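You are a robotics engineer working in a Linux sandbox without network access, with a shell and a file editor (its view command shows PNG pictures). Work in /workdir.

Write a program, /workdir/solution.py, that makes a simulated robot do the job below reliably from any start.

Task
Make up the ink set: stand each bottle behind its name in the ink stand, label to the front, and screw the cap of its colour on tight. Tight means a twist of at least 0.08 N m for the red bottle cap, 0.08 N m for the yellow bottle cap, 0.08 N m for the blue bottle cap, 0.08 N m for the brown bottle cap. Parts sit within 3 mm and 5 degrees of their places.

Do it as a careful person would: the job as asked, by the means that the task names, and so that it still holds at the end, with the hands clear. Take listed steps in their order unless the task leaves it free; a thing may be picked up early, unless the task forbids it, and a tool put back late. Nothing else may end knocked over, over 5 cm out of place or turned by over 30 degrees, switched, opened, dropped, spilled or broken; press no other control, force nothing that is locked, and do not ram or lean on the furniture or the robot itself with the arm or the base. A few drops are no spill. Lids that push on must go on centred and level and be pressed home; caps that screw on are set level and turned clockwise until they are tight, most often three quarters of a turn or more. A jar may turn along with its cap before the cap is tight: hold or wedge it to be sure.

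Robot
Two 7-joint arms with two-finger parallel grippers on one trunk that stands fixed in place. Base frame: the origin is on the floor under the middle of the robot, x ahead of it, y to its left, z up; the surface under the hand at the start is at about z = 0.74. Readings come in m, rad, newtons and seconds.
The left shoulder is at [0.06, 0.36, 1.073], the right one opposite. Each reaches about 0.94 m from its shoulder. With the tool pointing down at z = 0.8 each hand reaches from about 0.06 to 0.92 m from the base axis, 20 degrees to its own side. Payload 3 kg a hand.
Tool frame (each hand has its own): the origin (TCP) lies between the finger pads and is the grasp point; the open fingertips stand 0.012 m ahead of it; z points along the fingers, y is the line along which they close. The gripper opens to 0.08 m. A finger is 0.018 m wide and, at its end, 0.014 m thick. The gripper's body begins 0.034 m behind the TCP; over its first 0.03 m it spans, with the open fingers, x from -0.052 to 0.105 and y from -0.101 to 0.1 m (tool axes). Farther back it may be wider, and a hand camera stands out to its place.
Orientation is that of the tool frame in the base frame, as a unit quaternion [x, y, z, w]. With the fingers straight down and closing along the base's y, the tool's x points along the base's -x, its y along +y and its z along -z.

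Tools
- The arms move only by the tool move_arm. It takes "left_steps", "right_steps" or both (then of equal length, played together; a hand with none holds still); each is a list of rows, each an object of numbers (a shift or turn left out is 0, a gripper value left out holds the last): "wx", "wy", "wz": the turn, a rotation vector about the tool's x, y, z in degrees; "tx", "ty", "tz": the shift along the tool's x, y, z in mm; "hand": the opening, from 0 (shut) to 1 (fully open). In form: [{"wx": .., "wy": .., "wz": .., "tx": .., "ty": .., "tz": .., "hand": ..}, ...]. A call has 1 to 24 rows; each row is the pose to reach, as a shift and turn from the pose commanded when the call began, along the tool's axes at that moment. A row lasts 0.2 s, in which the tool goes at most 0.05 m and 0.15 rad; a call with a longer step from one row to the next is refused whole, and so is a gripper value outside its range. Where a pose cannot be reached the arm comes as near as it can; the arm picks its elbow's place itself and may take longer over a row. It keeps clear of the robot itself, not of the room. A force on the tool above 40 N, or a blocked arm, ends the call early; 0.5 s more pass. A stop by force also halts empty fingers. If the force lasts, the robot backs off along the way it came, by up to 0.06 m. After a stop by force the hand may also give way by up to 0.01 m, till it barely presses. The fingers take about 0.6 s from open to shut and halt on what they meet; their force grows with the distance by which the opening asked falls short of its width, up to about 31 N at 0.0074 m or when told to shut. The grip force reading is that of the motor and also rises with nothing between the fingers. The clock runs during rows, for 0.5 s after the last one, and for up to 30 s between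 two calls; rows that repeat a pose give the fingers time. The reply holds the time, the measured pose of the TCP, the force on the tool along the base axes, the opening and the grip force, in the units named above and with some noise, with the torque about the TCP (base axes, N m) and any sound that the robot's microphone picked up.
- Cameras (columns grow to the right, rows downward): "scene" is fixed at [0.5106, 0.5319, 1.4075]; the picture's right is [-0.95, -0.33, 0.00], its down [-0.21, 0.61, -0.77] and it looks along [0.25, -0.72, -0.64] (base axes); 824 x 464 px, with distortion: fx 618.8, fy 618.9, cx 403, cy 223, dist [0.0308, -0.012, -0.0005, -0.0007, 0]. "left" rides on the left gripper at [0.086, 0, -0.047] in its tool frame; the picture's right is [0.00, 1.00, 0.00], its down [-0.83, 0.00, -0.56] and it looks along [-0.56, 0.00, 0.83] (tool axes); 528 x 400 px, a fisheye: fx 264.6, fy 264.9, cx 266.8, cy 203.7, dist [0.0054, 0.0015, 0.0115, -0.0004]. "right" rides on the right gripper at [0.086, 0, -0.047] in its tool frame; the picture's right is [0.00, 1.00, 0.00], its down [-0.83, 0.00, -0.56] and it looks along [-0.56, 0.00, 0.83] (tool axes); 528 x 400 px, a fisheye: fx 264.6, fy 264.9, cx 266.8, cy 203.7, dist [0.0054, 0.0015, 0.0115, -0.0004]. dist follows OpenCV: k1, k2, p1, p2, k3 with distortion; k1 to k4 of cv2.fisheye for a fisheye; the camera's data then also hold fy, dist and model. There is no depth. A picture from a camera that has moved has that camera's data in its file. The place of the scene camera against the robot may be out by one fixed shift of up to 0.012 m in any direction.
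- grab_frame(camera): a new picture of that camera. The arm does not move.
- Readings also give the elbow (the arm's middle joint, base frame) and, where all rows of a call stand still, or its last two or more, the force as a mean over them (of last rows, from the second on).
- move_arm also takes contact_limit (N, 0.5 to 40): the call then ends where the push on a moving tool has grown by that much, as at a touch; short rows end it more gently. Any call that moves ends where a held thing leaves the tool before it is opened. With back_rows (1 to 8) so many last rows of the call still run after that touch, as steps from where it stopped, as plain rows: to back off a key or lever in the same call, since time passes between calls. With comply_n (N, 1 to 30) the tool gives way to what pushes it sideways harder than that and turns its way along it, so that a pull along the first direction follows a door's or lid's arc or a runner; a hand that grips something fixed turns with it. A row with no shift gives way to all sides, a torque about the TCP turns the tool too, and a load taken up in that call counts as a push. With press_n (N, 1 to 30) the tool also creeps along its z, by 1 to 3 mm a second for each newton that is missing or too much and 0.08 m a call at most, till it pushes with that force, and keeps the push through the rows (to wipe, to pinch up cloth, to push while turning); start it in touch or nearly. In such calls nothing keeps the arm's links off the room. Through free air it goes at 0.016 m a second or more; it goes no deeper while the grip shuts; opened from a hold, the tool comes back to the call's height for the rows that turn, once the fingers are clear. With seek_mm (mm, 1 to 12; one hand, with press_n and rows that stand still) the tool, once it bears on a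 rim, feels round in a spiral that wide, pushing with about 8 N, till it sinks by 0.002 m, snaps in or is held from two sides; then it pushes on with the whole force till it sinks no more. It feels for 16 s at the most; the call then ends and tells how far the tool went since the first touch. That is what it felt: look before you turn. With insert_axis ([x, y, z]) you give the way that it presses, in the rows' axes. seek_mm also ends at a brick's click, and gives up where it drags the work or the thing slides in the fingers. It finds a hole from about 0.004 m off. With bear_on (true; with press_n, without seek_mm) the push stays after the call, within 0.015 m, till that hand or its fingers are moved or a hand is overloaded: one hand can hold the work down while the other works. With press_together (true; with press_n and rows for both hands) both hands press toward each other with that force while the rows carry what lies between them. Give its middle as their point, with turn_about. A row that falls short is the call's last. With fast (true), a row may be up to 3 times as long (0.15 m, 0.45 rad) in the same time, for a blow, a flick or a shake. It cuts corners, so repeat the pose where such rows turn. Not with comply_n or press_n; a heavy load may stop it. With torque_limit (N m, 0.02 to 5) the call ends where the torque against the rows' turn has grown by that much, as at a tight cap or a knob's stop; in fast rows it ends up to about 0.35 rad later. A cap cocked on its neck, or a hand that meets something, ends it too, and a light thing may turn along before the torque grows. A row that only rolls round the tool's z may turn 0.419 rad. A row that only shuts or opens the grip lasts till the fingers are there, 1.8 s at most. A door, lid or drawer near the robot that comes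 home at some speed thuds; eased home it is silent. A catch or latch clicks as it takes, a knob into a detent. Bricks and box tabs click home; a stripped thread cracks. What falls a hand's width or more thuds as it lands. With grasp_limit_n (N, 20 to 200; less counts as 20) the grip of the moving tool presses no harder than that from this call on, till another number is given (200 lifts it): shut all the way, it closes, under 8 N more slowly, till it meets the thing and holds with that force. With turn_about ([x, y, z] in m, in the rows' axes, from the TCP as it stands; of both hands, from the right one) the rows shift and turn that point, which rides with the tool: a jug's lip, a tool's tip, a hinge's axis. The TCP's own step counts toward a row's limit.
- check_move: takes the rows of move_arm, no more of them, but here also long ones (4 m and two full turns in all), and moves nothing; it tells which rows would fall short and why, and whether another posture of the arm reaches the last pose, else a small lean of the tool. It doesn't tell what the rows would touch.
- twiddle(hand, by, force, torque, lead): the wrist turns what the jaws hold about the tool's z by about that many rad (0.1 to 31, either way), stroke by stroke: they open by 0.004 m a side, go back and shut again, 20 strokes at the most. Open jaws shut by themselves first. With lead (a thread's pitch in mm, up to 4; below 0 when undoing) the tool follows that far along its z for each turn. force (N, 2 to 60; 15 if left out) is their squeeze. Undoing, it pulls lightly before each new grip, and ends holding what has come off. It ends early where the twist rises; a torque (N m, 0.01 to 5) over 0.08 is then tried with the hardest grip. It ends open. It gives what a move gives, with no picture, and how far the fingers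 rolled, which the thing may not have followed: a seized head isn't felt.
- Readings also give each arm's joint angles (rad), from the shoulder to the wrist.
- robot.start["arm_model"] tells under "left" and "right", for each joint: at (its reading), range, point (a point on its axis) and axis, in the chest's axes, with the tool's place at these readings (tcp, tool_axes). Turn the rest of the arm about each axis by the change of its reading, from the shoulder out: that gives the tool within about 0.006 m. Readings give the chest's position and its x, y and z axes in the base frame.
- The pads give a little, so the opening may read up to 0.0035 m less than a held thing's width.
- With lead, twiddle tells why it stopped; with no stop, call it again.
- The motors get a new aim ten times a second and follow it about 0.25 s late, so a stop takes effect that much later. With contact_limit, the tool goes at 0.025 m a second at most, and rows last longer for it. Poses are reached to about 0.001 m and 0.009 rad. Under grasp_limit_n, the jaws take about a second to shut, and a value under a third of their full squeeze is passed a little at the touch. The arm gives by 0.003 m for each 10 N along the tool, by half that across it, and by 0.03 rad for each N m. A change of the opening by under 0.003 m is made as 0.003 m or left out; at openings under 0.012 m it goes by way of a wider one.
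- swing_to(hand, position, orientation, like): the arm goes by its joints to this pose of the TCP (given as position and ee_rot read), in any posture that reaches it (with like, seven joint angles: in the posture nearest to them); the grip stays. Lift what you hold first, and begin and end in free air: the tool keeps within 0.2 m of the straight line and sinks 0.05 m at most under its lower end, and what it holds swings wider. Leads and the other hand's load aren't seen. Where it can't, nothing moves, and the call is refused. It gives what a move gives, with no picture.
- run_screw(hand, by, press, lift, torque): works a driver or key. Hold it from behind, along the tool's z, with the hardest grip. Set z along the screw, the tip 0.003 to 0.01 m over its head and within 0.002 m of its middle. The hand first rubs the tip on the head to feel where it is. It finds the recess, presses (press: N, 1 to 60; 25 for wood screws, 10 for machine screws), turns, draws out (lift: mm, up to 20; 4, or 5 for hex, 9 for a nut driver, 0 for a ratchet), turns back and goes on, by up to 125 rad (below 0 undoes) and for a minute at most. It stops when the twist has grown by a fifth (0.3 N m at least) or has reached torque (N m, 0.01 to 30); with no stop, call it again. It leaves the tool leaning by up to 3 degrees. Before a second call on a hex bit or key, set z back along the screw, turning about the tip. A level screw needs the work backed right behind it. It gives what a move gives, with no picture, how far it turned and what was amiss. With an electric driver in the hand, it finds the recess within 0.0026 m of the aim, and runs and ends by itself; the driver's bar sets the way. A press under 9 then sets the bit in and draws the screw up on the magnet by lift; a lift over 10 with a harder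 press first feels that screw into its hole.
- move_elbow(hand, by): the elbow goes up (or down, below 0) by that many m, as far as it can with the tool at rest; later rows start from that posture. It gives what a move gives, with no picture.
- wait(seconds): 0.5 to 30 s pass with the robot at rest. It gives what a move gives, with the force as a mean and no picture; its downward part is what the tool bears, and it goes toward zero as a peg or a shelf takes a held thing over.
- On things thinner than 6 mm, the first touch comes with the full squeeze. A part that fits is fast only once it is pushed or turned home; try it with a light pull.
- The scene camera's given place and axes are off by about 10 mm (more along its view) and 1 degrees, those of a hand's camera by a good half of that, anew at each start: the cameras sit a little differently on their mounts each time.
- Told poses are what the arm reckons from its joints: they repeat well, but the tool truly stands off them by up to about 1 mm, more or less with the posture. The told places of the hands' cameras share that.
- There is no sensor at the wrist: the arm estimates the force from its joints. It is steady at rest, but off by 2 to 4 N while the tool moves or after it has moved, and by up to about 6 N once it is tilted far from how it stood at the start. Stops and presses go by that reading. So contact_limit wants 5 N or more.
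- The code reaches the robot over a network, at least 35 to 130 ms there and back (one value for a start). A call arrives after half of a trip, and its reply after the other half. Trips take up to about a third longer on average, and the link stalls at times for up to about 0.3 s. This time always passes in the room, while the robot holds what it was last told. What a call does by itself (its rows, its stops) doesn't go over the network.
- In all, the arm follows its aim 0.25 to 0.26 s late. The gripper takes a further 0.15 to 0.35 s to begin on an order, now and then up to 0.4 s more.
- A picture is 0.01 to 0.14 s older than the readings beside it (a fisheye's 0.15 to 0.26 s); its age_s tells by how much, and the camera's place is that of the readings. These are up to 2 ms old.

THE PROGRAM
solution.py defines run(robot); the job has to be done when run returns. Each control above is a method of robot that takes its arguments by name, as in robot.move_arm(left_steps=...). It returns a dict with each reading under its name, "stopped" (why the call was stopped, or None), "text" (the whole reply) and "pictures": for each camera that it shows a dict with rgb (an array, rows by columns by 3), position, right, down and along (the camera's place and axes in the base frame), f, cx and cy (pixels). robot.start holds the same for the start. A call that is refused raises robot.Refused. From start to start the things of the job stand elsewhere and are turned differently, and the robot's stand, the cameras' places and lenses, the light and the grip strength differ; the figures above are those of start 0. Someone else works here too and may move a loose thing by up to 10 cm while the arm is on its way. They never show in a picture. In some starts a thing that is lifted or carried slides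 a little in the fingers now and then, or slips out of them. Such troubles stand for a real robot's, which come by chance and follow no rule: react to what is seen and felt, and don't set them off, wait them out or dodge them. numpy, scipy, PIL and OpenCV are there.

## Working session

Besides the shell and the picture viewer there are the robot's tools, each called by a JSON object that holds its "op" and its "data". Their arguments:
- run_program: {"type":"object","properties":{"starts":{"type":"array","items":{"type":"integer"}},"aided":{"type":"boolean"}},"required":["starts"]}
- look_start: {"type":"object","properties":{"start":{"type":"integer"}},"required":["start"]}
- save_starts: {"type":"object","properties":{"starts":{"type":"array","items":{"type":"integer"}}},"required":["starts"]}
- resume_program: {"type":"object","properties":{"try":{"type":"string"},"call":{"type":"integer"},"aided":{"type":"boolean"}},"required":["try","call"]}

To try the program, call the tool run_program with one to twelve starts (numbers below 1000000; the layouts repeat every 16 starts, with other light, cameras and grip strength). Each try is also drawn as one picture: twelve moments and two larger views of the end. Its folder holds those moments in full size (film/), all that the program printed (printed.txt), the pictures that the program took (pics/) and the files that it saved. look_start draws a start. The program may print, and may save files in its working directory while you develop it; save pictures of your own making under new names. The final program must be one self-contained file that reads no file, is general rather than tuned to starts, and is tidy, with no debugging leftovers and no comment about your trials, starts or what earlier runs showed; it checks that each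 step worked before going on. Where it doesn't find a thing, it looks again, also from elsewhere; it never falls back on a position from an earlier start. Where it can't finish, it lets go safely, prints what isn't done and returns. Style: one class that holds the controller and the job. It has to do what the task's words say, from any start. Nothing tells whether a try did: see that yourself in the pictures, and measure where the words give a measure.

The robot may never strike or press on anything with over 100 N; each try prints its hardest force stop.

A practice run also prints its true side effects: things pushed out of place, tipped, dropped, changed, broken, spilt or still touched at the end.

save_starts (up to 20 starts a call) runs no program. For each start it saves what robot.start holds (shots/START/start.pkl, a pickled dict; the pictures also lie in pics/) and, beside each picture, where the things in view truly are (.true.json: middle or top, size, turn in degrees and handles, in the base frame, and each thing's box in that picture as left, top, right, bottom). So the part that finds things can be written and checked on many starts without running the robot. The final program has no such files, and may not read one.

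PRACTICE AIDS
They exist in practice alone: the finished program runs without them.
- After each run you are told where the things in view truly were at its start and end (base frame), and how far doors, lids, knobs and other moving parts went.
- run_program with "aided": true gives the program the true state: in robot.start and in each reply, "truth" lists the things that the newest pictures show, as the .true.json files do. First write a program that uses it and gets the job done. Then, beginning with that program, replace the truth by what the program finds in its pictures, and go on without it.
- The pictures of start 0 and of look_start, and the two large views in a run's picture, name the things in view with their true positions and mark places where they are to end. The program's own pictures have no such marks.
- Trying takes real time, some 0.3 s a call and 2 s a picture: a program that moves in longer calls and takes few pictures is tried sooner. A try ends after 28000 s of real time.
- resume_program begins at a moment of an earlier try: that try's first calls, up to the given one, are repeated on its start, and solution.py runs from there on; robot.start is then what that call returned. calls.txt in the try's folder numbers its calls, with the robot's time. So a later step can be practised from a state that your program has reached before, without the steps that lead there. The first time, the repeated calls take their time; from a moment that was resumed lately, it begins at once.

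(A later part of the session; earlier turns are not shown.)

```bash
cd /workdir && cat src/d_job.py src/e_run.py
```

```text
    # ---------------------------------------------------------------- finding the way about

    @staticmethod
    def viewpoint(arm, point, height, turn=0):
        """A pose as nearly over a point as the arm reaches, turned from the arm's direction."""
        reach = (point - SHOULDERS[arm])[:2]
        place = SHOULDERS[arm][:2] + unit(reach) * min(np.linalg.norm(reach), 0.78)
        return np.array([*place, height, bearing(reach) + turn, 0, 0])

    def find_stand(self):
        """Look over the bench with both hands till the stand is seen; gives the pictures."""
        views, best = [], 0
        for x, y, height in ((0.58, 0.18, 1.0), (0.66, 0.16, 0.98), (0.54, 0.3, 1.05)):
            for arm, side in ARMS.items():
                self.move(arm, np.array([x, side * y, height, -10 * side, 15, 0]))
                views.append(self.look(arm))
                self.park(arm)
                score, stand = self.search_stand(views[-1])
                if score > max(best, 0.55):
                    best, self.stand = score, stand
            if best:
                return views
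        raise RuntimeError("the ink stand is not to be seen")

    def calibrate(self, arm):
        """Find how a hand's camera sits on its mount from several pictures of the stand."""
        for height in (0.905, 0.93):
            front = self.on_stand((-0.04, 0, 0))
            poses = [self.viewpoint(arm, front, height, turn) for turn in (-55, 0, 55)]
            leant = poses[1] * (1, 1, 1, 0.5, 1, 1) + (0, 0, -0.02, 0, 18, 0)
            leant[:3] += turn_z(poses[1][3]) @ (0.03, 0, 0)
            views = []
            for pose in (*poses, leant):
                self.move(arm, pose)
                views.append(self.look(arm))
            self.park(arm)
            stand, matched = self.fit_stand(
                views, np.append(self.stand, np.zeros(6)),
                [0.008, 0.008, 0.0005, 2] + [0.005] * 3 + [0.012] * 3, (20, 16, 12, 8, 6, 4, 3, 2, 2))
            if matched.sum() > 300 and matched.mean() > 0.7:
                self.stand = np.array([*stand[:2], STAND_TOP, stand[3]])
                return views
        raise RuntimeError(f"the {arm} camera does not make out the stand")

    def get_bearings(self):
        """Measure the stand, the cameras and the leaflet, and note the bottles and caps."""
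        for arm in reversed(ARMS):
            self.park(arm)
        overviews = self.find_stand()
        close_views = self.calibrate("right") + self.calibrate("left")
        for view in overviews + close_views:
            self.balance(view)
        self.read_tags(close_views)
        self.locate_leaflet(overviews)
        for view in overviews + close_views:
            self.note(view)

    def look_from(self, arm, pose):
        """Note what shows from a pose, if the hand gets there."""
        if self.travel(arm, pose):
            self.note(self.look(arm))

    def search(self, things):
        """Look from more and more places till the things have been found."""
        for height, turn in ((0.93, 0), (0.89, 70), (0.89, -70)):
            spots = self.on_stand(lattice((-0.14, -0.02), (0.24, 0.08, -0.08, -0.24), 0))
            spots = list(spots.reshape(-1, 3))
            while spots and any(thing.foot is None for thing in things):
                hand = min(self.pose.values(), key=lambda pose: pose[2])
                spot = spots.pop(np.argmin(np.linalg.norm(spots - hand[:3], axis=1)))
                arm = "left" if spot[1] > 0 else "right"
                self.look_from(arm, self.viewpoint(arm, spot, height, turn))

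    def find_label(self, bottle):
        """Take the camera round a bottle till its label shows."""
        for turn in (90, 0, -90, -180, -135, -45, 45):
            if bottle.foot is None or bottle.heading is not None:
                return
            arm = "left" if bottle.foot[1] > -0.05 else "right"
            self.look_from(arm, self.viewpoint(arm, bottle.foot, 0.865, turn * ARMS[arm]))

    # ---------------------------------------------------------------- picking and placing

    def pick(self, plan):
        """Come down on a thing, looking again on the way, and grip it; tells whether it is held."""
        arm, thing, pose = plan.arm, plan.thing, plan.pick.copy()
        opening = GRIPS[thing.kind].opening
        self.grip(arm, opening)
        if not self.travel(arm, raised(pose, 0.06)):
            return False
        self.note(self.look(arm))
        for height in (0.026, 0):
            if thing.foot is None or np.linalg.norm((thing.foot - pose[:3])[:2]) > 0.008:
                return False
            pose[:2] = thing.foot[:2]
            clear = self.possible(arm, pose[None], self.hand_boxes(opening),
                                  self.obstacles(without=[thing], spare=0.001))[0]
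            if not (clear and self.move(arm, raised(pose, height), contact_limit=TOUCH)):
                return False
            if height:
                fit = self.measure(self.look(arm), thing, thing.foot, turn_z(thing.heading or 0),
                                   (0.003, 0.003, 0, 0, 0, 4))
                thing.foot, thing.heading = (fit.foot, fit.heading) if fit else (None, None)
        self.grip(arm, 0)
        if self.holds(arm, thing) and self.take_measure(arm, thing):
            return True
        self.grip(arm, opening)
        thing.foot = thing.heading = None
        return False

    def take_measure(self, arm, thing):
        """Record how a thing that still stands on the bench sits in the closed hand."""
        view = self.look(arm)
        place, axes = self.tool(arm)
        centred = thing.foot - axes[:, 1] * ((thing.foot - place) @ axes[:, 1])
        upright = self.measure(view, thing, centred, turn_z(thing.heading or 0),
                               (0.0015, 0.0003, 0.001, 0, 0, 3))
        free = upright and self.measure(view, thing, upright.foot, upright.axes, IN_HAND_SPREAD)
        if not free:
            return False
        thing.stage = "held"
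        thing.foot = np.append(upright.foot[:2], thing.foot[2])
        self.held = SimpleNamespace(
            arm=arm, thing=thing, foot=(thing.foot - place) @ axes, axes=axes.T @ upright.axes,
            seen_foot=(free.foot - place) @ axes, seen_axes=axes.T @ free.axes, share=free.share)
        return True

    def check_load(self, view):
        """Follow the held thing if it has slid in the fingers; tells whether it was made out."""
        held = self.held
        place, axes = self.tool(held.arm)
        fit = self.measure(view, held.thing, place + axes @ held.seen_foot, axes @ held.seen_axes,
                           IN_HAND_SPREAD)
        if not fit or fit.share < 0.85 * held.share:
            guesses = []
            for tilt, x, z in product((0, -7, 7, -14, 14), (0, -0.003, 0.003), (0, 0.003, 0.006)):
                turned = axes @ Rotation.from_euler("y", tilt, degrees=True).as_matrix()
                guesses.append((place + turned @ (held.seen_foot + (x, 0, z)),
                                turned @ held.seen_axes))
            best = self.measure_best(view, held.thing, guesses, IN_HAND_SPREAD)
            if not fit or best.count > fit.count + 3:
                fit = best
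        if not fit:
            return False
        foot, turned = (fit.foot - place) @ axes, axes.T @ fit.axes
        change = turned @ held.seen_axes.T
        noise = GRIPS[held.thing.kind].noise
        if (np.linalg.norm(foot - held.seen_foot) > 0.0007 * noise
                or Rotation.from_matrix(change).magnitude() > np.radians(noise)):
            held.foot, held.axes = held.foot + foot - held.seen_foot, change @ held.axes
            held.seen_foot, held.seen_axes = foot, turned
        return True

    def pose_for(self, pose, foot, heading):
        """The pose near the given one in which the load stands upright on `foot`."""
        pose = pose.copy()
        for _ in range(2):
            axes = orientation(pose) @ self.held.axes
            pose[4] += np.degrees(np.arcsin(axes[:, 2] @ turn_z(pose[3])[:, 0]))
            if self.held.thing.kind == "bottle":
                pose[3] += wrap(heading - bearing(axes[:, 0]))
        pose[:3] = foot - orientation(pose) @ self.held.foot
        return pose

    @staticmethod
    def lose(thing):
        """Note that a thing is not where it was thought to be and has to be looked for."""
        thing.stage, thing.foot, thing.heading = "loose", None, None

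    def still_held(self):
        if self.held and not self.holds(self.held.arm, self.held.thing):
            self.lose(self.held.thing)
            self.held = None
        return self.held is not None

    def release(self, stage, opening):
        arm, thing = self.held.arm, self.held.thing
        thing.foot, axes = self.load_frame()
        thing.stage, thing.seen_from = stage, np.inf
        thing.heading = bearing(axes[:, 0]) if thing.kind == "bottle" else None
        if stage == "loose":
            thing.foot[2] = BENCH
        self.grip(arm, opening)
        self.held = None
        self.move(arm, raised(self.pose[arm], 0.03), step=0.015)

    def lower(self, pose, beyond=0.001):
        """Gently lower the load till it is borne; gives how far it stays above the pose."""
        arm = self.held.arm
        self.move(arm, raised(pose, -beyond), step=0.0015, rest=0, contact_limit=TOUCH)
        return self.tool(arm)[0][2] - pose[2]

    def put_down(self, pose, foot, heading):
        """Stand the load on the bench."""
        arm = self.held.arm
        if not self.travel(arm, raised(self.pose_for(pose, foot, heading), 0.012)):
            return
        self.check_load(self.look(arm))
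        pose = self.pose_for(pose, foot, heading)
        self.move(arm, raised(pose, 0.012))
        if self.still_held():
            self.lower(pose)
        if self.still_held():
            self.release("loose", GRIPS[self.held.thing.kind].opening)

    def line_up(self, plan, height, hover, nudge):
        """Measure load and stand, and hold the load over its pocket; gives the pose for `height`."""
        view = self.look(plan.arm)
        if not (self.still_held() and self.check_load(view)):
            return None
        self.refit_stand(view)
        foot = self.pocket(plan.thing.colour, height) + turn_z(plan.put[3]) @ nudge
        pose = self.pose_for(plan.put, foot, self.stand[3])
        if not self.possible(plan.arm, pose[None], self.hand_boxes(self.opening(plan.arm)),
                             self.around_home(plan.thing))[0]:
            return None
        self.settle(plan.arm, raised(pose, hover))
        return pose if self.still_held() else None

    def seat_bottle(self, plan):
        """Lower the held bottle into its pocket, easing it in where it catches."""
        arm, hover = plan.arm, STAND_TOP - POCKET_FLOOR + 0.005
        above = raised(self.pose_for(plan.put, plan.target.foot, plan.target.heading), hover + 0.004)
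        if not self.travel(arm, above):
            return
        for nudge in NUDGES:
            pose = self.line_up(plan, POCKET_FLOOR, hover, nudge)
            if pose is None:
                return
            left = self.lower(pose)
            for _ in range(2):
                if not self.still_held() or not 0.002 < left < hover - 0.006:
                    break
                self.move(arm, *raised(pose, left) + EASING, step=0.003, rest=0)
                left = self.lower(pose)
            if not self.still_held():
                return
            if left <= 0.002:
                self.release("placed", STROKE_OPENING)
                self.check_bottle(self.look(arm), plan.thing)
                return
            self.move(arm, raised(pose, hover + 0.002), step=0.01)

    def check_bottle(self, view, bottle):
        """See that a bottle stands right down in its pocket with its label to the front."""
        foot = self.pocket(bottle.colour, POCKET_FLOOR)
        bottle.heading = self.stand[3]
        fit = self.measure(view, bottle, foot, turn_z(bottle.heading),
                           (0.001, 0.001, 0.003, 0, 0, 2))
        if fit and np.linalg.norm(fit.foot - foot) < 0.003:
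            bottle.foot = foot
            return True
        self.lose(bottle)
        return False

    def set_cap(self, plan):
        """Set the held cap level on its bottle's neck and start it on the thread."""
        arm, hover = plan.arm, 0.012
        above = raised(self.pose_for(plan.put, plan.target.foot, 0), hover + 0.006)
        if not self.travel(arm, above):
            return
        for nudge in NUDGES:
            pose = self.line_up(plan, CAP_RESTING, hover, nudge)
            if pose is None:
                return
            left = self.lower(pose, beyond=0.003)
            if not self.still_held():
                return
            if left < -0.002:
                self.lose(self.things["bottle", plan.thing.colour])
                return
            seen = self.check_load(self.look(arm))
            if seen and left < 0.002 and self.load_frame()[1][2, 2] > np.cos(np.radians(4)):
                turned = raised(pose, left - THREAD_PITCH / 12) - (0, 0, 0, 30, 0, 0)
                clear = self.possible(arm, between([pose, turned], 0.01, 5),
                                      self.hand_boxes(STROKE_OPENING), self.around_home(plan.thing))
                self.move(arm, turned if clear.all() else raised(pose, left), rest=0)
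                self.release("placed", STROKE_OPENING)
                return
            self.move(arm, raised(pose, hover + 0.004), step=0.01)

    def transfer(self, plan):
        """Carry out a plan; what can't be delivered is stood back where it came from."""
        arm, thing = plan.arm, plan.thing
        thing.tries += 1
        if not self.pick(plan):
            self.move(arm, raised(self.pose[arm], 0.04))
            if thing.foot is None:
                self.note(self.look(arm))
            return
        self.move(arm, raised(self.pose[arm], 0.012), step=0.006, rest=0)
        if self.still_held():
            if not plan.target.fixed:
                self.put_down(plan.put, plan.target.foot, plan.target.heading)
            elif thing.kind == "bottle":
                self.seat_bottle(plan)
            else:
                self.set_cap(plan)
        if self.still_held():
            self.put_down(plan.pick, plan.source.foot, plan.source.heading)
        if self.still_held():
            raise RuntimeError(f"no way to put the {thing.colour} {thing.kind} down")

    # ---------------------------------------------------------------- screwing

    def cap_lift(self, arm, cap):
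        """How far a cap on its bottle is from being screwed home; None if it isn't there."""
        view = self.look(arm)
        self.refit_stand(view)
        guesses = [(self.pocket(cap.colour, CAP_HOME + lift), np.eye(3))
                   for lift in np.arange(0, 0.009, 0.002)]
        fit = self.measure_best(view, cap, guesses, (0.0007, 0.0007, 0.0015, 0, 0, 0))
        if fit is None:
            return None
        cap.foot = self.pocket(cap.colour, fit.foot[2])
        return fit.foot[2] - CAP_HOME

    def stroke(self, arm, cap, start, end, force):
        """Grip a cap, turn it and let go; gives the twist that it bore, or None if it is gone.

        The twist is the amount by which the torque on the hand drops as the fingers open.
        """
        self.move(arm, start, rest=0)
        self.grip(arm, 0, force)
        gripped = self.holds(arm, cap)
        if gripped:
            self.move(arm, end, rest=0)
        torque = self.robot.wait(seconds=0.5)[f"{arm}_wrist_torque"][2]
        self.grip(arm, STROKE_OPENING)
        return torque - self.state[f"{arm}_wrist_torque"][2] if gripped else None

    def tighten(self, arm, cap, start, end, lift):
        """Turn a cap through its lift and on till it bears the twist; tells whether it does."""
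        sweep = start[3] - end[3]
        short = end + (start - end) * min(20 / sweep, 1)
        needed = 360 * lift / THREAD_PITCH + 60
        for turned in np.arange(sweep, max(needed, 0) + 600, sweep):
            force = 20 if turned < needed + 360 else 200
            twists = [self.stroke(arm, cap, start, end, force)]
            if twists[0] is None:
                return False
            if turned >= needed:
                twists += [self.stroke(arm, cap, short, end, force) or 0 for _ in range(2)]
                if np.median(twists) > TIGHT:
                    return True
        return False

    def screw(self, cap):
        """Turn a cap stroke by stroke till it is felt to be tight and seen to be down."""
        cap.tries += 1
        arm, start, end = self.plan_strokes(cap)
        self.grip(arm, STROKE_OPENING)
        if not self.travel(arm, raised(start, 0.03)):
            return
        lift = self.cap_lift(arm, cap)
        if lift is None:
            self.lose(cap)
            return
        start[:2] = end[:2] = cap.foot[:2]
        self.settle(arm, raised(start, 0.025))
        tight = (self.move(arm, start, contact_limit=TOUCH)
                 and self.tighten(arm, cap, start, end, lift))
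        self.move(arm, raised(self.pose[arm], 0.03), step=0.015)
        lift = self.cap_lift(arm, cap)
        if tight and lift is not None and lift < 0.002:
            cap.stage = "tight"

    # ---------------------------------------------------------------- the job

    def pending(self, kind, stage):
        return [thing for thing in self.things.values()
                if (thing.kind, thing.stage) == (kind, stage) and thing.tries < TRIES
                and (kind == "bottle" or self.things["bottle", thing.colour].stage == "placed")]

    def advance(self):
        """Take the next step: bottles first, then cap after cap. Tells whether there was one."""
        bottles = self.pending("bottle", "loose")
        if not bottles and self.pending("cap", "placed"):
            self.screw(self.pending("cap", "placed")[0])
            return True
        things = bottles or self.pending("cap", "loose")
        if not things:
            return False
        self.search(things)
        for bottle in bottles:
            self.find_label(bottle)
        known = [thing for thing in things
                 if thing.foot is not None and (thing.kind == "cap" or thing.heading is not None)]
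        plan = self.plan(known) if known else None
        if plan:
            self.transfer(plan)
        else:
            for thing in things:
                thing.foot = thing.heading = None
                thing.tries += 3
        return True

    def let_go(self):
        """Stand a load down where it is and take both hands away."""
        if self.held:
            arm = self.held.arm
            self.lower(raised(self.pose[arm], BENCH - self.load_frame()[0][2]))
            self.release("loose", GRIPS[self.held.thing.kind].opening)
        for arm in sorted(ARMS, key=lambda arm: self.pose[arm][2]):
            self.park(arm)

    def run(self):
        try:
            self.get_bearings()
            while self.advance():
                pass
        except (RuntimeError, self.robot.Refused) as error:
            print(f"Stopped: {error}")
        self.let_go()
        goals = {"bottle": ("placed", "in its pocket"), "cap": ("tight", "screwed on tight")}
        undone = [f"the {thing.colour} {thing.kind} is not {goals[thing.kind][1]}"
                  for thing in self.things.values() if thing.stage != goals[thing.kind][0]]
        print("Not done: " + "; ".join(undone) if undone else "The ink set is made up.")


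def run(robot):
    InkSetJob(robot).run()
```

```bash
cd /workdir && cat dev/devtail.py dev/replay.py dev/sum.sh dev/ed.py; ls runs
```

```text
import pickle, time, traceback
np.set_printoptions(precision=1, suppress=True, linewidth=220)
def _f(v):
    if isinstance(v, SimpleNamespace):
        if hasattr(v, 'pick'): return f"plan({v.thing.colour} {v.thing.kind} {v.arm} {'home' if v.target.fixed else 'spot'} {_f(v.pick)} -> {_f(v.put)})"
        if hasattr(v, 'kind'): return f"{v.colour} {v.kind}"
        if hasattr(v, 'share'): return f"fit({v.foot*1000} h{v.heading or 0:.1f} tilt{np.degrees(v.axes[:2,2])} n{v.count} {v.share:.2f})"
        if hasattr(v, 'rgb'): return f"view{v.index}"
        return 'ns'
    if isinstance(v, np.ndarray):
        if v.shape == (6,): return str(v * [1000, 1000, 1000, 1, 1, 1])
        if v.shape == (3,): return str(v * 1000)
        return 'arr'
    if isinstance(v, (float, np.floating)): return f"{v:.4f}"
    if isinstance(v, (list, tuple)): return '(' + ','.join(_f(a) for a in v) + ')'
    return str(v)
class Dev(InkSetJob):
    depth = 0
    def __init__(self, robot):
        super().__init__(robot); self.log = []
    def say(self, *a): print(f"{self.state['t']:6.1f}", ' ' * self.depth, *a)
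    def look(self, arm):
        robot = self.robot; job = self
        class Tap:
            def grab_frame(s, camera):
                o = robot.grab_frame(camera=camera)
                snap = pickle.dumps({k: v for k, v in job.__dict__.items() if k not in ('robot', 'log', 'state')})
                job.log.append((arm, dict(o), dict({k: v for k, v in job.state.items() if k != 'pictures'}, snap=snap))); return o
        self.robot = Tap()
        try: view = super().look(arm)
        finally: self.robot = robot
        view.index = len(self.log) - 1
        return view
    def move(self, arm, *goals, **kw):
        ok = super().move(arm, *goals, **kw)
        o = self.state
        extra = [l[:120] for l in o['text'].split('\n') if not l.startswith(('t:', 'left', 'right', 'chest', 'stopped'))]
        if not ok or extra or 'torque_limit' in kw:
            p, R = self.tool(arm)
            self.say('MOVE', arm, ok, _f(goals[-1]), 'err', (p - goals[-1][:3]) * 1000, Rotation.from_matrix(R @ orientation(goals[-1]).T).as_rotvec(degrees=True), 'F', o[arm + '_ft_force'], 'Tz', o[arm + '_wrist_torque'][2], 'op', o[arm + '_opening'], (o['stopped'] or '')[:70], extra or '')
        return ok
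    def note(self, view):
        before = {k: (t.foot, t.heading) for k, t in self.things.items()}
        super().note(view)
        for k, t in self.things.items():
            f, h = before[k]
            if (f is None) != (t.foot is None) or (f is not None and np.linalg.norm(f - t.foot) > 0.006) or (h is None) != (t.heading is None):
                self.say('NOTE', _f(view), _f(t), _f(f), '->', _f(t.foot), _f(t.heading))
    def check_load(self, view):
        f, R = self.held.foot, self.held.axes
        ok = super().check_load(view)
        if not ok or f is not self.held.foot:
            A = self.tool(view.arm)[1]
            self.say('SLID' if ok else 'LOAD NOT SEEN', _f(view), A @ (self.held.foot - f) * 1000, Rotation.from_matrix(A @ self.held.axes @ R.T @ A.T).as_rotvec(degrees=True))
        return ok
    def still_held(self):
        h = self.held; ok = super().still_held()
        if h and not ok: self.say('DROPPED', _f(h.thing), _f(self.pose[h.arm]), self.opening(h.arm))
        return ok
    def refit_stand(self, view):
        s = self.stand; super().refit_stand(view); self.say('stand', _f(view), (self.stand - s) * [1000, 1000, 1000, 1] if s is not self.stand else 'NO FIT')
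    def route(self, arm, goal):
        w = super().route(arm, goal)
        if w is None: self.say('NO ROUTE', arm, _f(self.pose[arm]), _f(goal))
        return w
    def measure(self, view, thing, *a, **k):
        r = super().measure(view, thing, *a, **k)
        if not self.quiet: self.say('measure', _f(view), _f(thing), _f(r))
        return r
    quiet = False
    def measure_best(self, view, thing, *a, **k):
        self.quiet = True; r = super().measure_best(view, thing, *a, **k); self.quiet = False
        self.say('measure_best', _f(view), _f(thing), _f(r)); return r
    def stroke(self, *a):
        r = super().stroke(*a); self.twists = getattr(self, 'twists', []) + [r and round(r, 2)]; return r
    def tighten0(self, *a):
        self.twists = []; r = InkSetJob.tighten(self, *a); self.say('TWISTS', self.twists); return r
    def line_up(self, plan, *a, **k):
        r = super().line_up(plan, *a, **k)
        if r is not None and 'truth' in self.robot.start:
            T = {t['name']: t for t in self.robot.grab_frame(camera=plan.arm)['truth']}
            self.T = {**getattr(self, 'T', {}), **T}
            st = [t for n, t in self.T.items() if n.startswith('ink stand')]
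            me = [t for n, t in T.items() if n.startswith(plan.thing.colour if plan.thing.kind == 'cap' else dict(red='madder', yellow='weld', blue='woad', brown='walnut')[plan.thing.colour])]
            if st and me:
                c = np.array(st[0]['centre'])[:2] + (0, self.slots[plan.thing.colour] * POCKET_PITCH)
                self.say('TRUE OFFSET', _f(plan.thing), plan.arm, _f(r), (np.array(me[0]['centre'])[:2] - c) * 1000, me[0]['yaw'], me[0]['tilt'], 'z', me[0]['centre'][2])
            else: self.say('TRUE ?', list(T))
        return r
def _trace(name):
    base = getattr(InkSetJob, name)
    def method(self, *a, **k):
        self.depth += 1; t = time.process_time()
        try: r = base(self, *a, **k)
        finally: self.depth -= 1
        self.say(name.upper(), *[_f(v) for v in a if not hasattr(v, 'pick')], '=', _f(r) if name not in ('calibrate', 'find_stand') else (self.stand * [1000, 1000, 1000, 1], self.mount[a[0]] * 1000 if a else ''), f"cpu {time.process_time()-t:.1f}" if name == 'plan' else '')
        return r
    setattr(Dev, name, method)
for _n in ['plan', 'pick', 'lower', 'check_bottle', 'plan_strokes', 'cap_lift', 'screw', 'calibrate', 'find_stand', 'release', 'look_from']: _trace(_n)
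Dev.tighten = Dev.tighten0
INJECT = {}
class Dropper:
    """opens the fingers at a random row of a carry"""
    def __init__(self, robot):
        self.robot = robot; self.start = robot.start; self.Refused = robot.Refused; self.held = None; self.count = {'cap': 0, 'bottle': 0}
        self.rng = np.random.default_rng(int(abs(robot.start['left_position'][0] * 1e4 + robot.start['right_position'][1] * 1e7)) + INJECT.get('seed', 0))
    def __getattr__(self, n): return getattr(self.robot, n)
    def move_arm(self, **k):
        job = self.job
        if job.held is not self.held:
            self.held = job.held; self.left = None
            if job.held and self.count[job.held.thing.kind] < INJECT.get(job.held.thing.kind, 0) and job.held.thing.tries == 1:
                self.left = self.rng.uniform(*INJECT.get('rows', (0, 1)))
        rows = job.held and k.get(job.held.arm + '_steps')
        if rows and self.left is not None and 'hand' not in rows[0] and job.carrying:
            if True:
                key = job.held.arm + '_steps'; th = job.held.thing
                n = int(self.left * job.carrying) - job.done
                job.done += len(rows)
                if n < len(rows):
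                    self.left = None; self.count[th.kind] += 1; n = max(n - 1, 0)
                    k[key] = rows[:n] + [dict(r, hand=0.6) for r in rows[n:n + 4]]
                    self.robot.move_arm(**k); self.robot.wait(seconds=1.5)
                    o = dict(self.robot.move_arm(**{key: [{'hand': 0}]})); o['stopped'] = 'injected drop'
                    if 'truth' in self.start:
                        name = th.colour if th.kind == 'cap' else dict(red='madder', yellow='weld', blue='woad', brown='walnut')[th.colour]
                        T = [t for c in ('scene', job.held.arm) for t in self.robot.grab_frame(camera=c)['truth'] if t['name'].startswith(name)]
                        job.say('INJECTED', th.colour, th.kind, 'hand', job.off_stand(np.array(o[job.held.arm + '_position'])) * 1000, [(job.off_stand(np.array(t['centre'])) * 1000, t['tilt'], t['yaw']) for t in T[:1]])
                    return o
        return self.robot.move_arm(**k)
_move = Dev.move
def _carry(self, arm, *goals, **kw):
    self.carrying = len(between([self.pose[arm], *goals], kw['step'], 8)) + 2 if self.held and len(goals) == 4 else 0; self.done = 0
    return _move(self, arm, *goals, **kw)
Dev.move = _carry
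def run(robot):
    import sys, io, contextlib
    if INJECT: robot = Dropper(robot)
    job = Dev(robot)
    if INJECT: robot.job = job
    buffer = io.StringIO()
    try:
        with contextlib.redirect_stdout(buffer):
            try: job.run()
            except Exception: print(traceback.format_exc())
    finally:
        text = buffer.getvalue(); open('trace.txt', 'w').write(text)
        pickle.dump(job.log, open('log.pkl', 'wb'))
        print({w: text.count(w) for w in ['SLID', 'DROPPED', 'NO ROUTE', 'NOT SEEN', 'PICK = False', 'LOOK_FROM', 'LOWER']}, text.strip().split('\n')[-1][:300])
import sys,pickle,numpy as np; sys.path.insert(0,'dev')
from inkv import *
from PIL import Image, ImageDraw
np.set_printoptions(precision=2,suppress=True,linewidth=200)
_cache={}
def log(run):
    if run not in _cache: _cache.clear(); _cache[run]=pickle.load(open(f'runs/{run}/log.pkl','rb'))
    return _cache[run]
def at(run,i):
    arm,o,s=log(run)[i]
    j=object.__new__(InkSetJob); j.__dict__.update(pickle.loads(s['snap'])); j.state=s
    j.robot=SimpleNamespace(grab_frame=lambda camera:o)
    return j,j.look(arm)
def overlay(j,v,edges,size=200,zoom=3,channel=None,reach=3,centre=None,screens=()):
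    px=j.project(v,edges[:,0]); c=(px.mean(0) if centre is None else centre).astype(int); o=c-size//2
    im=Image.fromarray(v.rgb.astype(np.uint8)).crop((*o,*(o+size))).resize((size*zoom,)*2,Image.BICUBIC); d=ImageDraw.Draw(im)
    e,n,g=j.find_edges(v,edges,reach,channel); vis=j.visible(v,edges[:,0],screens)
    for p,q,gg,ok in zip(px,e,g,vis):
        p=(p-o+.5)*zoom; q=(q-o+.5)*zoom
        d.ellipse([*(p-1.2),*(p+1.2)],fill=(0,255,0) if ok else (0,0,255))
        if ok and gg>3.5: d.ellipse([*(q-1),*(q+1)],fill=(255,0,255))
    return im.rotate(180)
def thing_edges(j,v,kind,foot,axes,label=True):
    e=silhouette(*CYLINDERS[kind],(j.camera(v)[0]-foot)@axes)
    return placed(np.vstack([e,LABEL_EDGES]) if kind=='bottle' and label else e,foot,axes)
def sheet(tiles,n=4,name='pics/m.png'):
    w,h=tiles[0].size; W=Image.new('RGB',(w*min(n,len(tiles)),h*((len(tiles)+n-1)//n)))
    for k,t in enumerate(tiles): W.paste(t,(w*(k%n),h*(k//n)))
    W.save(name)
#!/bin/bash
# notable events of runs
for r in "$@"; do echo "== $r"; grep -E "SLID|DROPPED|NO ROUTE|NOT SEEN|PICK = False|measure.* None|measure_best.*bottle|NO FIT|= False|Stopped|Error|LOWER.*= (0.00[2-9]|0.0[1-9]|-0.00[2-9])|PLAN .*= None|sound|thud" $r/trace.txt | cut -c1-${W:-170}; done
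def sub(path, old, new, count=1):
    s=open(path).read(); assert s.count(old)>=1, (path, old[:70]); open(path,'w').write(s.replace(old,new,count))
def method(path, name, new):
    """replace a whole method by name"""
    import re
    s=open(path).read()
    m=re.search(r'(    @staticmethod\n)?    def '+name+r'\(.*?(?=\n    (?:def |@staticmethod|# -----)|\Z)', s, re.S)
    assert m, name
    open(path,'w').write(s[:m.start()]+new.strip('\n')+'\n'+s[m.end():] if new.strip() else s[:m.start()]+s[m.end()+1:])
002_start1
003_start1
004_start1
005_start1
006_start1
007_start12
008_start12
009_start32
009_start34
009_start35
009_start36
009_start38
009_start39
009_start41
009_start44
010_start12
011_start17
012_start17
012_start18
013_start19
013_start28
014_start20
014_start21
014_start22
014_start23
015_start24
015_start25
015_start26
015_start27
```

```bash
cd /workdir && cut -c1-200 runs/015_start27/trace.txt | head -120; ls runs/015_start27 runs/015_start27/film
```

```text
  19.3  FIND_STAND = (array([774.,  80., 768.,   0.]), '') 
  38.3  CALIBRATE right = (array([782.3,  78.9, 768. ,  -0.2]), array([  2.9,   4.6,   2.3,  -4.2, -14.9,  -0.4])) 
  54.4  CALIBRATE left = (array([780.4,  80.4, 768. ,   0.1]), array([ -0.8,  -7.3,   2.2,   5.4,  -7.6, -14.3])) 
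  54.4  NOTE view0 red bottle None -> [691.4 359.4 740. ] None
  54.4  NOTE view0 yellow bottle None -> [700.1 142.  740. ] None
  54.4  NOTE view0 blue bottle None -> [660.1 253.9 740. ] None
  54.4  NOTE view0 brown bottle None -> [724.  249.8 740. ] None
  54.4  NOTE view0 yellow cap None -> [665.3  37.8 740. ] None
  54.4  NOTE view0 brown cap None -> [627.6 -22.  740. ] None
  54.4  NOTE view1 red cap None -> [ 643.6 -199.3  740. ] None
  54.4  NOTE view1 blue cap None -> [ 725.  -123.1  740. ] None
  59.5  LOOK_FROM left [691.4 359.4 865.   89.9   0.    0. ] = None 
  63.4   NOTE view11 red bottle [691.6 359.2 740. ] -> [691.3 360.1 740. ] -19.9319
  63.4   NOTE view11 blue bottle [660.6 252.8 740. ] -> [660.5 254.8 740. ] -2.2638
  63.4   NOTE view11 brown bottle [724.8 250.  740. ] -> [723.6 251.3 740. ] -17.7413
  63.4  LOOK_FROM left [691.6 359.2 865.   -0.1   0.    0. ] = None 
  66.9  LOOK_FROM left [700.6 141.8 865.   71.2   0.    0. ] = None 
  70.8  LOOK_FROM left [700.3 141.7 865.  -18.8   0.    0. ] = None 
  74.7  LOOK_FROM left [ 700.   142.1  865.  -108.8    0.     0. ] = None 
  78.6   NOTE view15 yellow bottle [701.  142.1 740. ] -> [700.9 141.9 740. ] -168.0759
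  78.6  LOOK_FROM left [ 701.   142.1  865.  -198.8    0.     0. ] = None 
  78.6  PLAN (red bottle,yellow bottle,blue bottle,brown bottle) = plan(yellow bottle left home [ 700.9  141.9  808.5 -168.1    0.     0. ] -> [780.4 106.4 816.5   0.1   0.    0. ]) cpu 0.1
  84.6   measure view17 yellow bottle fit([701.1 142.2 740. ] h-168.8 tilt[ 0. -0.] n44 1.00)
  88.4   measure view18 yellow bottle fit([700.8 142.  740.3] h-167.7 tilt[ 0. -0.] n44 1.00)
  88.4   measure view18 yellow bottle fit([700.3 142.1 740.5] h-168.1 tilt[0.7 0. ] n44 1.00)
  88.4  PICK = True 
  96.2  measure view19 yellow bottle fit([780.6 105.6 778. ] h-1.0 tilt[-0.8  0.8] n44 1.00)
  96.2  stand view19 [0.  0.2 0.  0. ]
  97.5  TRUE OFFSET yellow bottle left [780.  106.8 816.6  -0.5   0.    0. ] [0. 0.] -91.0 1 z 0.808
  99.7   MOVE left False [780.  106.8 815.6  -0.5   0.    0. ] err [ 0.4  0.7 18.9] [-0.2  0.   0.2] F [0.6, -1.2, -0.7] Tz -0.01 op 0.0189 stopped in row 8 (left hand): the force on the tool changed 
  99.7  LOWER [780.  106.8 816.6  -0.5   0.    0. ] = 0.0179 
 104.6  LOWER [780.  106.8 816.6  -0.5   0.    0. ] = -0.0000 
 107.3  RELEASE placed 0.0370 = None 
 107.3   measure view20 yellow bottle fit([779.8 106.2 748.3] h0.0 tilt[-0.  0.] n44 1.00)
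 107.3  CHECK_BOTTLE view20 yellow bottle = True 
 107.3  PLAN (red bottle,blue bottle,brown bottle) = plan(brown bottle left home [724.6 249.  809.6 -18.5   8.    0. ] -> [780.7   2.6 817.6   0.2   8.    0. ]) cpu 0.1
 113.7   measure view22 brown bottle fit([724.5 250.4 740. ] h-18.3 tilt[ 0. -0.] n43 1.00)
 117.4   measure view23 brown bottle fit([724.8 251.  739.8] h-17.1 tilt[-0.  0.] n18 1.00)
 117.4   measure view23 brown bottle fit([725.3 250.8 739.8] h-17.2 tilt[-0.4  0.1] n18 1.00)
 117.4  PICK = True 
 123.2  measure view24 brown bottle fit([780.9   2.4 776.7] h-1.2 tilt[-0.3  0.5] n38 0.86)
 123.2  SLID view24 [-0.   0.2  0.3] [ 0.1  0.2 -1. ]
 123.2  stand view24 [-0.6 -0.5  0.  -0.2]
 124.5  TRUE OFFSET brown bottle left [779.5   1.9 817.6  -0.4   8.5   0. ] [-1. -0.] -90.0 0 z 0.807
 127.1   MOVE left False [779.5   1.9 816.6  -0.4   8.5   0. ] err [ 0.4  0.3 19. ] [-0.1  0.1 -0.1] F [-0.4, -0.7, 2.0] Tz -0.03 op 0.0186 stopped in row 10 (left hand): the force on the tool changed
 127.1  LOWER [779.5   1.9 817.6  -0.4   8.5   0. ] = 0.0180 
 132.0  LOWER [779.5   1.9 817.6  -0.4   8.5   0. ] = 0.0000 
 134.7  RELEASE placed 0.0370 = None 
 134.7   measure view25 brown bottle fit([779.1   1.7 748.1] h-0.1 tilt[-0.  0.] n44 1.00)
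 134.7  CHECK_BOTTLE view25 brown bottle = True 
 134.7  PLAN (red bottle,blue bottle) = plan(blue bottle left home [661.1 254.3 810.4 -32.3  15.    0. ] -> [779.8  54.1 818.4 -30.1  15.    0. ]) cpu 0.0
 141.2   measure view27 blue bottle fit([660.6 254.4 740. ] h-2.5 tilt[-0.  0.] n44 1.00)
 144.9   measure view28 blue bottle fit([660.5 254.6 739.9] h-2.3 tilt[-0.  0.] n44 1.00)
 144.9   measure view28 blue bottle fit([660.8 254.4 739.9] h-2.4 tilt[-0.2  0.1] n44 1.00)
 144.9  PICK = True 
 150.5  measure view29 blue bottle fit([780.6  54.2 776.8] h-0.5 tilt[-0.4  0.4] n43 0.98)
 150.5  stand view29 [ 0.3 -0.1  0.  -0. ]
 151.7  TRUE OFFSET blue bottle left [780.6  53.8 818.3 -30.1  15.1   0. ] [ 0. -1.] -90.0 0 z 0.808
 155.9  LOWER [780.6  53.8 818.3 -30.1  15.1   0. ] = 0.0000 
 158.7  RELEASE placed 0.0370 = None 
 158.7   measure view30 blue bottle fit([780.3  54.2 748.1] h-0.0 tilt[-0.  0.] n44 1.00)
 158.7  CHECK_BOTTLE view30 blue bottle = True 
 158.7  PLAN (red bottle) = plan(red bottle left home [692.3 360.4 809.6 -49.6   8.    0. ] -> [780.3 158.  817.6 -30.1   8.    0. ]) cpu 0.0
 165.7   measure view32 red bottle fit([691.9 360.5 740. ] h-19.8 tilt[-0. -0.] n44 1.00)
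 169.6   measure view33 red bottle fit([691.8 359.8 740. ] h-20.1 tilt[-0.  0.] n44 1.00)
 169.6   measure view33 red bottle fit([692.  359.5 740. ] h-20.1 tilt[-0.2  0.3] n44 1.00)
 169.6  PICK = True 
 174.9  measure view34 red bottle fit([780.2 158.1 776.8] h-0.2 tilt[0.1 0.3] n44 1.00)
 174.9  SLID view34 [-0.7  0.   0. ] [-0.   0.2  0.1]
 174.9  stand view34 [0.3 0.  0.  0.1]
 176.1  TRUE OFFSET red bottle left [780.2 158.4 818.1 -29.9   8.    0. ] [0. 0.] -90.0 0 z 0.808
 178.5   MOVE left False [780.2 158.4 817.1 -29.9   8.    0. ] err [-0.4  0.1 18.1] [ 0.2 -0.1 -0.3] F [0.3, -0.3, 0.1] Tz 0.07 op 0.0186 stopped in row 9 (left hand): the force on the tool changed by
 178.5  LOWER [780.2 158.4 818.1 -29.9   8.    0. ] = 0.0171 
 183.2  LOWER [780.2 158.4 818.1 -29.9   8.    0. ] = -0.0002 
 185.9  RELEASE placed 0.0370 = None 
 185.9   measure view35 red bottle fit([780.2 157.8 748.2] h0.3 tilt[0. 0.] n44 1.00)
 185.9  CHECK_BOTTLE view35 red bottle = True 
 185.9  PLAN (red cap,yellow cap,blue cap,brown cap) = plan(yellow cap left home [665.4  37.7 754.  -20.    0.    0. ] -> [780.4 106.  825.  -20.    0.    0. ]) cpu 0.2
 192.5   measure view37 yellow cap fit([665.   38.4 740. ] h0.0 tilt[ 0. -0.] n36 1.00)
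 195.8   measure view38 yellow cap fit([665.2  38.1 740.6] h0.0 tilt[-0.  0.] n25 1.00)
 195.8   measure view38 yellow cap fit([665.4  38.1 740.6] h0.0 tilt[-0.5  0.2] n25 1.00)
 195.8  PICK = True 
 197.0  INJECTED yellow cap hand [-29.3   9.3 844. ] [(array([-59.4, -12. , 748. ]), 0, -66.0)]
 203.0  MOVE left False [780.  106.1 843.7 -20.    0.1   0. ] err [-28.9 -16.8   0.3] [-0.   0.3 -0.1] F [-1.6, -1.9, 0.1] Tz -0.06 op 0.0 injected drop 
 203.0  DROPPED yellow cap [751.1  89.3 844.  -20.    0.1   0. ] 0.0
 203.0  PLAN (red cap,blue cap,brown cap) = plan(brown cap right home [627.4 -21.5 755.1  30.    8.    0. ] -> [780.4   2.  826.1  30.    8.    0. ]) cpu 0.1
 214.3   NOTE view39 yellow cap None -> [725.4  67.6 740. ] None
 216.7   measure view40 brown cap fit([629.8 -22.8 740. ] h0.0 tilt[-0. -0.] n26 0.72)
 220.0   measure view41 brown cap None
 221.2  PICK = False 
 222.6  NOTE view42 brown cap None -> [631.2 -24.4 740. ] None
 222.6  PLAN (red cap,yellow cap,blue cap,brown cap) = plan(blue cap right home [ 724.5 -122.4  755.9   10.    15.     0. ] -> [780.4  54.  826.9  30.   15.    0. ]) cpu 0.2
 228.6   measure view44 blue cap fit([ 723.8 -122.1  740. ] h0.0 tilt[-0.  0.] n35 0.97)
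 231.8   measure view45 blue cap None
 233.0  PICK = False 
 234.4  NOTE view46 blue cap None -> [ 724.2 -124.1  740. ] None
 234.4  PLAN (red cap,yellow cap,blue cap,brown cap) = plan(red cap left home [ 643.6 -199.3  755.1  -40.     8.     0. ] -> [780.4 158.  826.1 -20.    8.    0. ]) cpu 0.2
 249.4   measure view48 red cap None
 249.4  PICK = False 
 250.8  NOTE view49 red cap None -> [ 622.2 -107.8  740. ] None
 250.8  PLAN (red cap,yellow cap,blue cap,brown cap) = plan(yellow cap left home [725.4  67.6 756.4   0.   21.    0. ] -> [780.4 106.  827.4 -20.   21.    0. ]) cpu 0.2
 257.7   measure view51 yellow cap fit([721.7  68.9 740. ] h0.0 tilt[-0.  0.] n35 0.97)
 261.4   measure view52 yellow cap fit([720.9  68.6 740.2] h0.0 tilt[-0. -0.] n25 1.00)
 261.4   measure view52 yellow cap fit([720.9  68.6 740.2] h0.0 tilt[-0.5 -0. ] n25 1.00)
 261.4  PICK = True 
 265.4  measure view53 yellow cap fit([780.6 106.5 828.2] h0.0 tilt[ 3.  -0.9] n21 0.84)
 265.4  measure_best view53 yellow cap fit([778.6 107.2 829.6] h0.0 tilt[-0.3  0.3] n26 0.87)
 265.4  SLID view53 [-2.2  0.8  0.3] [-0.   0.1  0.1]
 265.4  stand view53 [ 0.1  0.5  0.  -0.1]
 268.4  TRUE OFFSET yellow cap left [782.9 105.6 827.2 -20.   21.    0. ] [ 3. -1.] -86.0 0 z 0.83
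 270.8   MOVE left False [782.9 105.6 824.2 -20.   21.    0. ] err [ 0.8  0.5 10.3] [ 0.1 -0.1 -0.1] F [-0.7, 0.0, 1.7] Tz -0.02 op 0.0267 stopped in row 8 (left hand): the force on the tool changed b
 270.8  LOWER [782.9 105.6 827.2 -20.   21.    0. ] = 0.0073 
 270.8  measure view54 yellow cap fit([782.  106.9 818.3] h0.0 tilt[-0.2 -0. ] n21 0.84)
 270.8  measure_best view54 yellow cap fit([786.6 105.2 816.7] h0.0 tilt[ 1.2 -0.5] n25 0.93)
 270.8  SLID view54 [ 5.2 -1.9 -1.8] [ 0.5  1.8 -0.3]
 272.6  measure view55 yellow cap fit([785.9 104.3 825. ] h0.0 tilt[ 1.5 -0.5] n24 0.89)
 272.6  stand view55 [-0.2  0.2  0.  -0. ]
 273.9  TRUE OFFSET yellow cap left [777.  107.9 828.9 -20.   22.8   0. ] [-3.  1.] -85.0 2 z 0.833
 276.3   MOVE left False [777.  107.9 825.9 -20.   22.8   0. ] err [0.3 0.3 8.3] [-0.3 -0.2  0.3] F [0.1, -0.1, 3.7] Tz 0.06 op 0.0267 stopped in row 9 (left hand): the force on the tool changed by as
 276.3  LOWER [777.  107.9 828.9 -20.   22.8   0. ] = 0.0053 
runs/015_start27:
calls.txt
film
film.png
log.pkl
pics
printed.txt
solution.py
trace.txt

runs/015_start27/film:
00_0s.png
01_26s.png
02_50s.png
03_80s.png
04_106s.png
05_141s.png
06_168s.png
07_203s.png
08_255s.png
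09_319s.png
10_398s.png
11_468s.png
```

```bash
cd /workdir && cut -c1-230 runs/015_start27/trace.txt | sed -n '120,260p'
```

```text
 276.3  LOWER [777.  107.9 828.9 -20.   22.8   0. ] = 0.0053 
 276.3  measure view56 yellow cap fit([780.9 107.  816.5] h0.0 tilt[-0.2  0.4] n21 0.81)
 276.3  measure_best view56 yellow cap fit([785.8 105.2 815.9] h0.0 tilt[-2.7  1.2] n24 0.86)
 278.3  measure view57 yellow cap fit([779.4 106.9 827.1] h0.0 tilt[0.1 0. ] n22 0.81)
 278.3  measure_best view57 yellow cap fit([782.  106.  827.7] h0.0 tilt[-5.8  2.2] n24 0.89)
 278.3  stand view57 [ 0.  -0.2  0.  -0. ]
 280.2  TRUE OFFSET yellow cap left [778.2 107.3 828.9 -20.   22.8   0. ] [-1.  1.] -86.0 2 z 0.832
 283.0  LOWER [778.2 107.3 828.9 -20.   22.8   0. ] = -0.0005 
 283.0  measure view58 yellow cap fit([782.  105.7 810.6] h0.0 tilt[ 0.1 -0.1] n24 0.89)
 287.2  RELEASE placed 0.0370 = None 
 287.2  PLAN (red cap,blue cap,brown cap) = plan(brown cap right home [631.2 -24.4 755.1  30.    8.    0. ] -> [780.2   2.6 826.1  29.9   8.    0. ]) cpu 0.2
 300.4   measure view60 brown cap fit([631.  -24.5 740. ] h0.0 tilt[-0. -0.] n28 0.78)
 304.1   measure view61 brown cap None
 305.4  PICK = False 
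 306.8  PLAN (red cap,blue cap) = plan(red cap left home [ 623.8 -108.8  754.   -40.     0.     0. ] -> [780.4 158.6 825.  -20.1   0.    0. ]) cpu 0.1
 319.2   NOTE view63 brown cap None -> [630.  -25.8 740. ] None
 321.6   measure view64 red cap fit([ 622.  -107.4  740. ] h0.0 tilt[ 0. -0.] n34 0.94)
 325.3   measure view65 red cap fit([ 622.6 -107.2  739.8] h0.0 tilt[-0.  0.] n24 0.96)
 325.3   measure view65 red cap fit([ 623.1 -107.5  739.5] h0.0 tilt[-0.5  0.4] n25 1.00)
 325.3  PICK = True 
 332.3  measure view66 red cap fit([781.1 157.8 828.8] h0.0 tilt[-0.7  0.4] n25 1.00)
 332.3  stand view66 [-0.2 -0.6  0.   0.2]
 335.8  TRUE OFFSET red cap left [778.9 158.2 824.8 -20.1  -0.1   0. ] [-1. -1.] -67.0 0 z 0.831
 339.1   MOVE left False [778.9 158.2 821.8 -20.1  -0.1   0. ] err [ 0.1 -0.1  3.2] [-0.1  0.   0.4] F [-0.5, -1.2, 3.5] Tz 0.01 op 0.0265 stopped in row 11 (left hand): the force on the tool changed by as muc 
 339.1  LOWER [778.9 158.2 824.8 -20.1  -0.1   0. ] = 0.0002 
 339.1  measure view67 red cap fit([780.5 157.8 810.3] h0.0 tilt[-0.8  0.4] n25 1.00)
 343.3  RELEASE placed 0.0370 = None 
 343.3  PLAN (blue cap,brown cap) = plan(blue cap right home [ 722.  -122.7  755.9   20.    15.     0. ] -> [780.2  54.  826.9  30.2  15.    0. ]) cpu 0.1
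 355.1   measure view69 blue cap fit([ 724.5 -123.9  740. ] h0.0 tilt[-0.  0.] n35 0.97)
 358.9   measure view70 blue cap None
 359.9  PICK = False 
 361.2  NOTE view71 blue cap None -> [ 725.1 -126.2  740. ] None
 361.2  PLAN (blue cap,brown cap) = plan(brown cap right home [630.  -25.8 755.1  30.    8.    0. ] -> [780.3   2.  826.1  30.2   8.    0. ]) cpu 0.1
 367.2   measure view73 brown cap fit([632.5 -26.6 740. ] h0.0 tilt[-0. -0.] n25 0.69)
 371.0   measure view74 brown cap None
 372.4  PICK = False 
 373.8  PLAN (blue cap) = plan(blue cap right home [ 725.1 -126.2  755.9   20.    15.     0. ] -> [780.2  54.  826.9  30.2  15.    0. ]) cpu 0.1
 379.7   measure view77 blue cap fit([ 725.1 -126.5  740. ] h0.0 tilt[-0.  0.] n35 0.97)
 383.4   measure view78 blue cap None
 384.7  PICK = False 
 386.0  NOTE view79 blue cap None -> [ 726.4 -128.5  740. ] None
 386.0  PLAN (blue cap) = plan(blue cap right home [ 726.4 -128.5  755.9   20.    15.     0. ] -> [780.2  54.  826.9  30.2  15.    0. ]) cpu 0.1
 391.5   measure view81 blue cap fit([ 726.2 -128.6  740. ] h0.0 tilt[-0.  0.] n36 1.00)
 395.1   measure view82 blue cap None
 396.3  PICK = False 
 397.7  NOTE view83 blue cap None -> [ 727.3 -131.2  740. ] None
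 397.7  PLAN (blue cap) = plan(blue cap right home [ 727.3 -131.2  755.9   20.    15.     0. ] -> [780.2  54.  826.9  30.2  15.    0. ]) cpu 0.1
 403.2   measure view85 blue cap fit([ 727.2 -131.2  740. ] h0.0 tilt[-0.  0.] n36 1.00)
 406.9   measure view86 blue cap None
 408.2  PICK = False 
 409.5  NOTE view87 blue cap None -> [ 728.  -133.7  740. ] None
 409.5  PLAN (blue cap) = plan(blue cap right home [ 728.  -133.7  755.9   20.    15.     0. ] -> [780.2  54.  826.9  30.2  15.    0. ]) cpu 0.1
 415.1   measure view89 blue cap fit([ 728.1 -133.8  740. ] h0.0 tilt[-0.  0.] n36 1.00)
 418.8   measure view90 blue cap fit([ 728.3 -133.5  740.6] h0.0 tilt[-0. -0.] n14 0.56)
 418.8   measure view90 blue cap fit([ 728.  -133.6  740.8] h0.0 tilt[-1.  -0.3] n14 0.56)
 418.8  PICK = True 
 424.0  measure view91 blue cap None
 424.0  measure_best view91 blue cap fit([778.3  53.5 828.4] h0.0 tilt[-6.5 -3.3] n18 0.69)
 424.0  SLID view91 [-0.6 -0.4 -1.1] [ 3.  -5.1 -0.1]
 424.0  stand view91 NO FIT
 428.2  TRUE OFFSET blue cap right [781.9  54.9 828.1  30.2   9.    0. ] [ 1. -1.] -112.0 6 z 0.832
 431.3   MOVE right False [781.9  54.9 825.1  30.2   9.    0. ] err [1.1 0.7 2.7] [ 0.1  0.  -0.1] F [-0.8, -1.2, 1.4] Tz -0.07 op 0.0269 stopped in row 11 (right hand): the force on the tool changed by as mu 
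 431.3  LOWER [781.9  54.9 828.1  30.2   9.    0. ] = -0.0003 
 431.3  measure view92 blue cap None
 431.3  measure_best view92 blue cap fit([783.   55.6 810.4] h0.0 tilt[-9.7 -5.6] n19 0.61)
 431.3  SLID view92 [ 2.   1.1 -1.2] [ 5.2 -8.9  0.2]
 433.3  measure view93 blue cap None
 433.3  measure_best view93 blue cap fit([784.1  56.5 825.1] h0.0 tilt[-11.3  -6.8] n17 0.57)
 433.3  SLID view93 [ 2.5  1.4 -0.7] [ 0.9 -1.5  0. ]
 433.3  stand view93 NO FIT
 438.0  MOVE right True [ 728.9 -133.4  771.2   20.    -3.     0. ] err [-0.7 -1.3  1.7] [-0.4  0.2  0.2] F [0.6, -1.3, -1.0] Tz -0.03 op 0.0269  ['heard: thud']
 438.0  measure view94 blue cap None
 438.0  measure_best view94 blue cap None
 438.0  LOAD NOT SEEN view94 [0. 0. 0.] [0. 0. 0.]
 442.0   MOVE right False [ 728.9 -133.4  758.2   20.    -3.     0. ] err [0.  0.1 7.7] [-0.1 -0.6  0.3] F [0.1, -1.1, -0.4] Tz -0.04 op 0.0269 stopped in row 8 (right hand): the force on the tool changed by as muc 
 442.0  LOWER [ 728.9 -133.4  759.2   20.    -3.     0. ] = 0.0067 
 444.7  RELEASE loose 0.0460 = None 
 444.7  PLAN (blue cap) = plan(blue cap right home [ 728.3 -133.7  755.9   20.    15.     0. ] -> [780.2  54.  826.9  30.2  15.    0. ]) cpu 0.1
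 448.1   NOTE view95 blue cap [ 728.3 -133.7  740. ] -> None None
 448.1  PICK = False 
 449.6  NOTE view96 brown cap None -> [633.7 -28.9 740. ] None
 449.6  PLAN (brown cap) = plan(brown cap right home [633.7 -28.9 755.1  30.    8.    0. ] -> [780.3   2.  826.1  30.2   8.    0. ]) cpu 0.1
 455.7   measure view98 brown cap fit([633.7 -29.1 740. ] h0.0 tilt[-0. -0.] n28 0.78)
 459.5   measure view99 brown cap None
 460.7  PICK = False 
Not done: the blue cap is not screwed on tight; the brown cap is not screwed on tight
```

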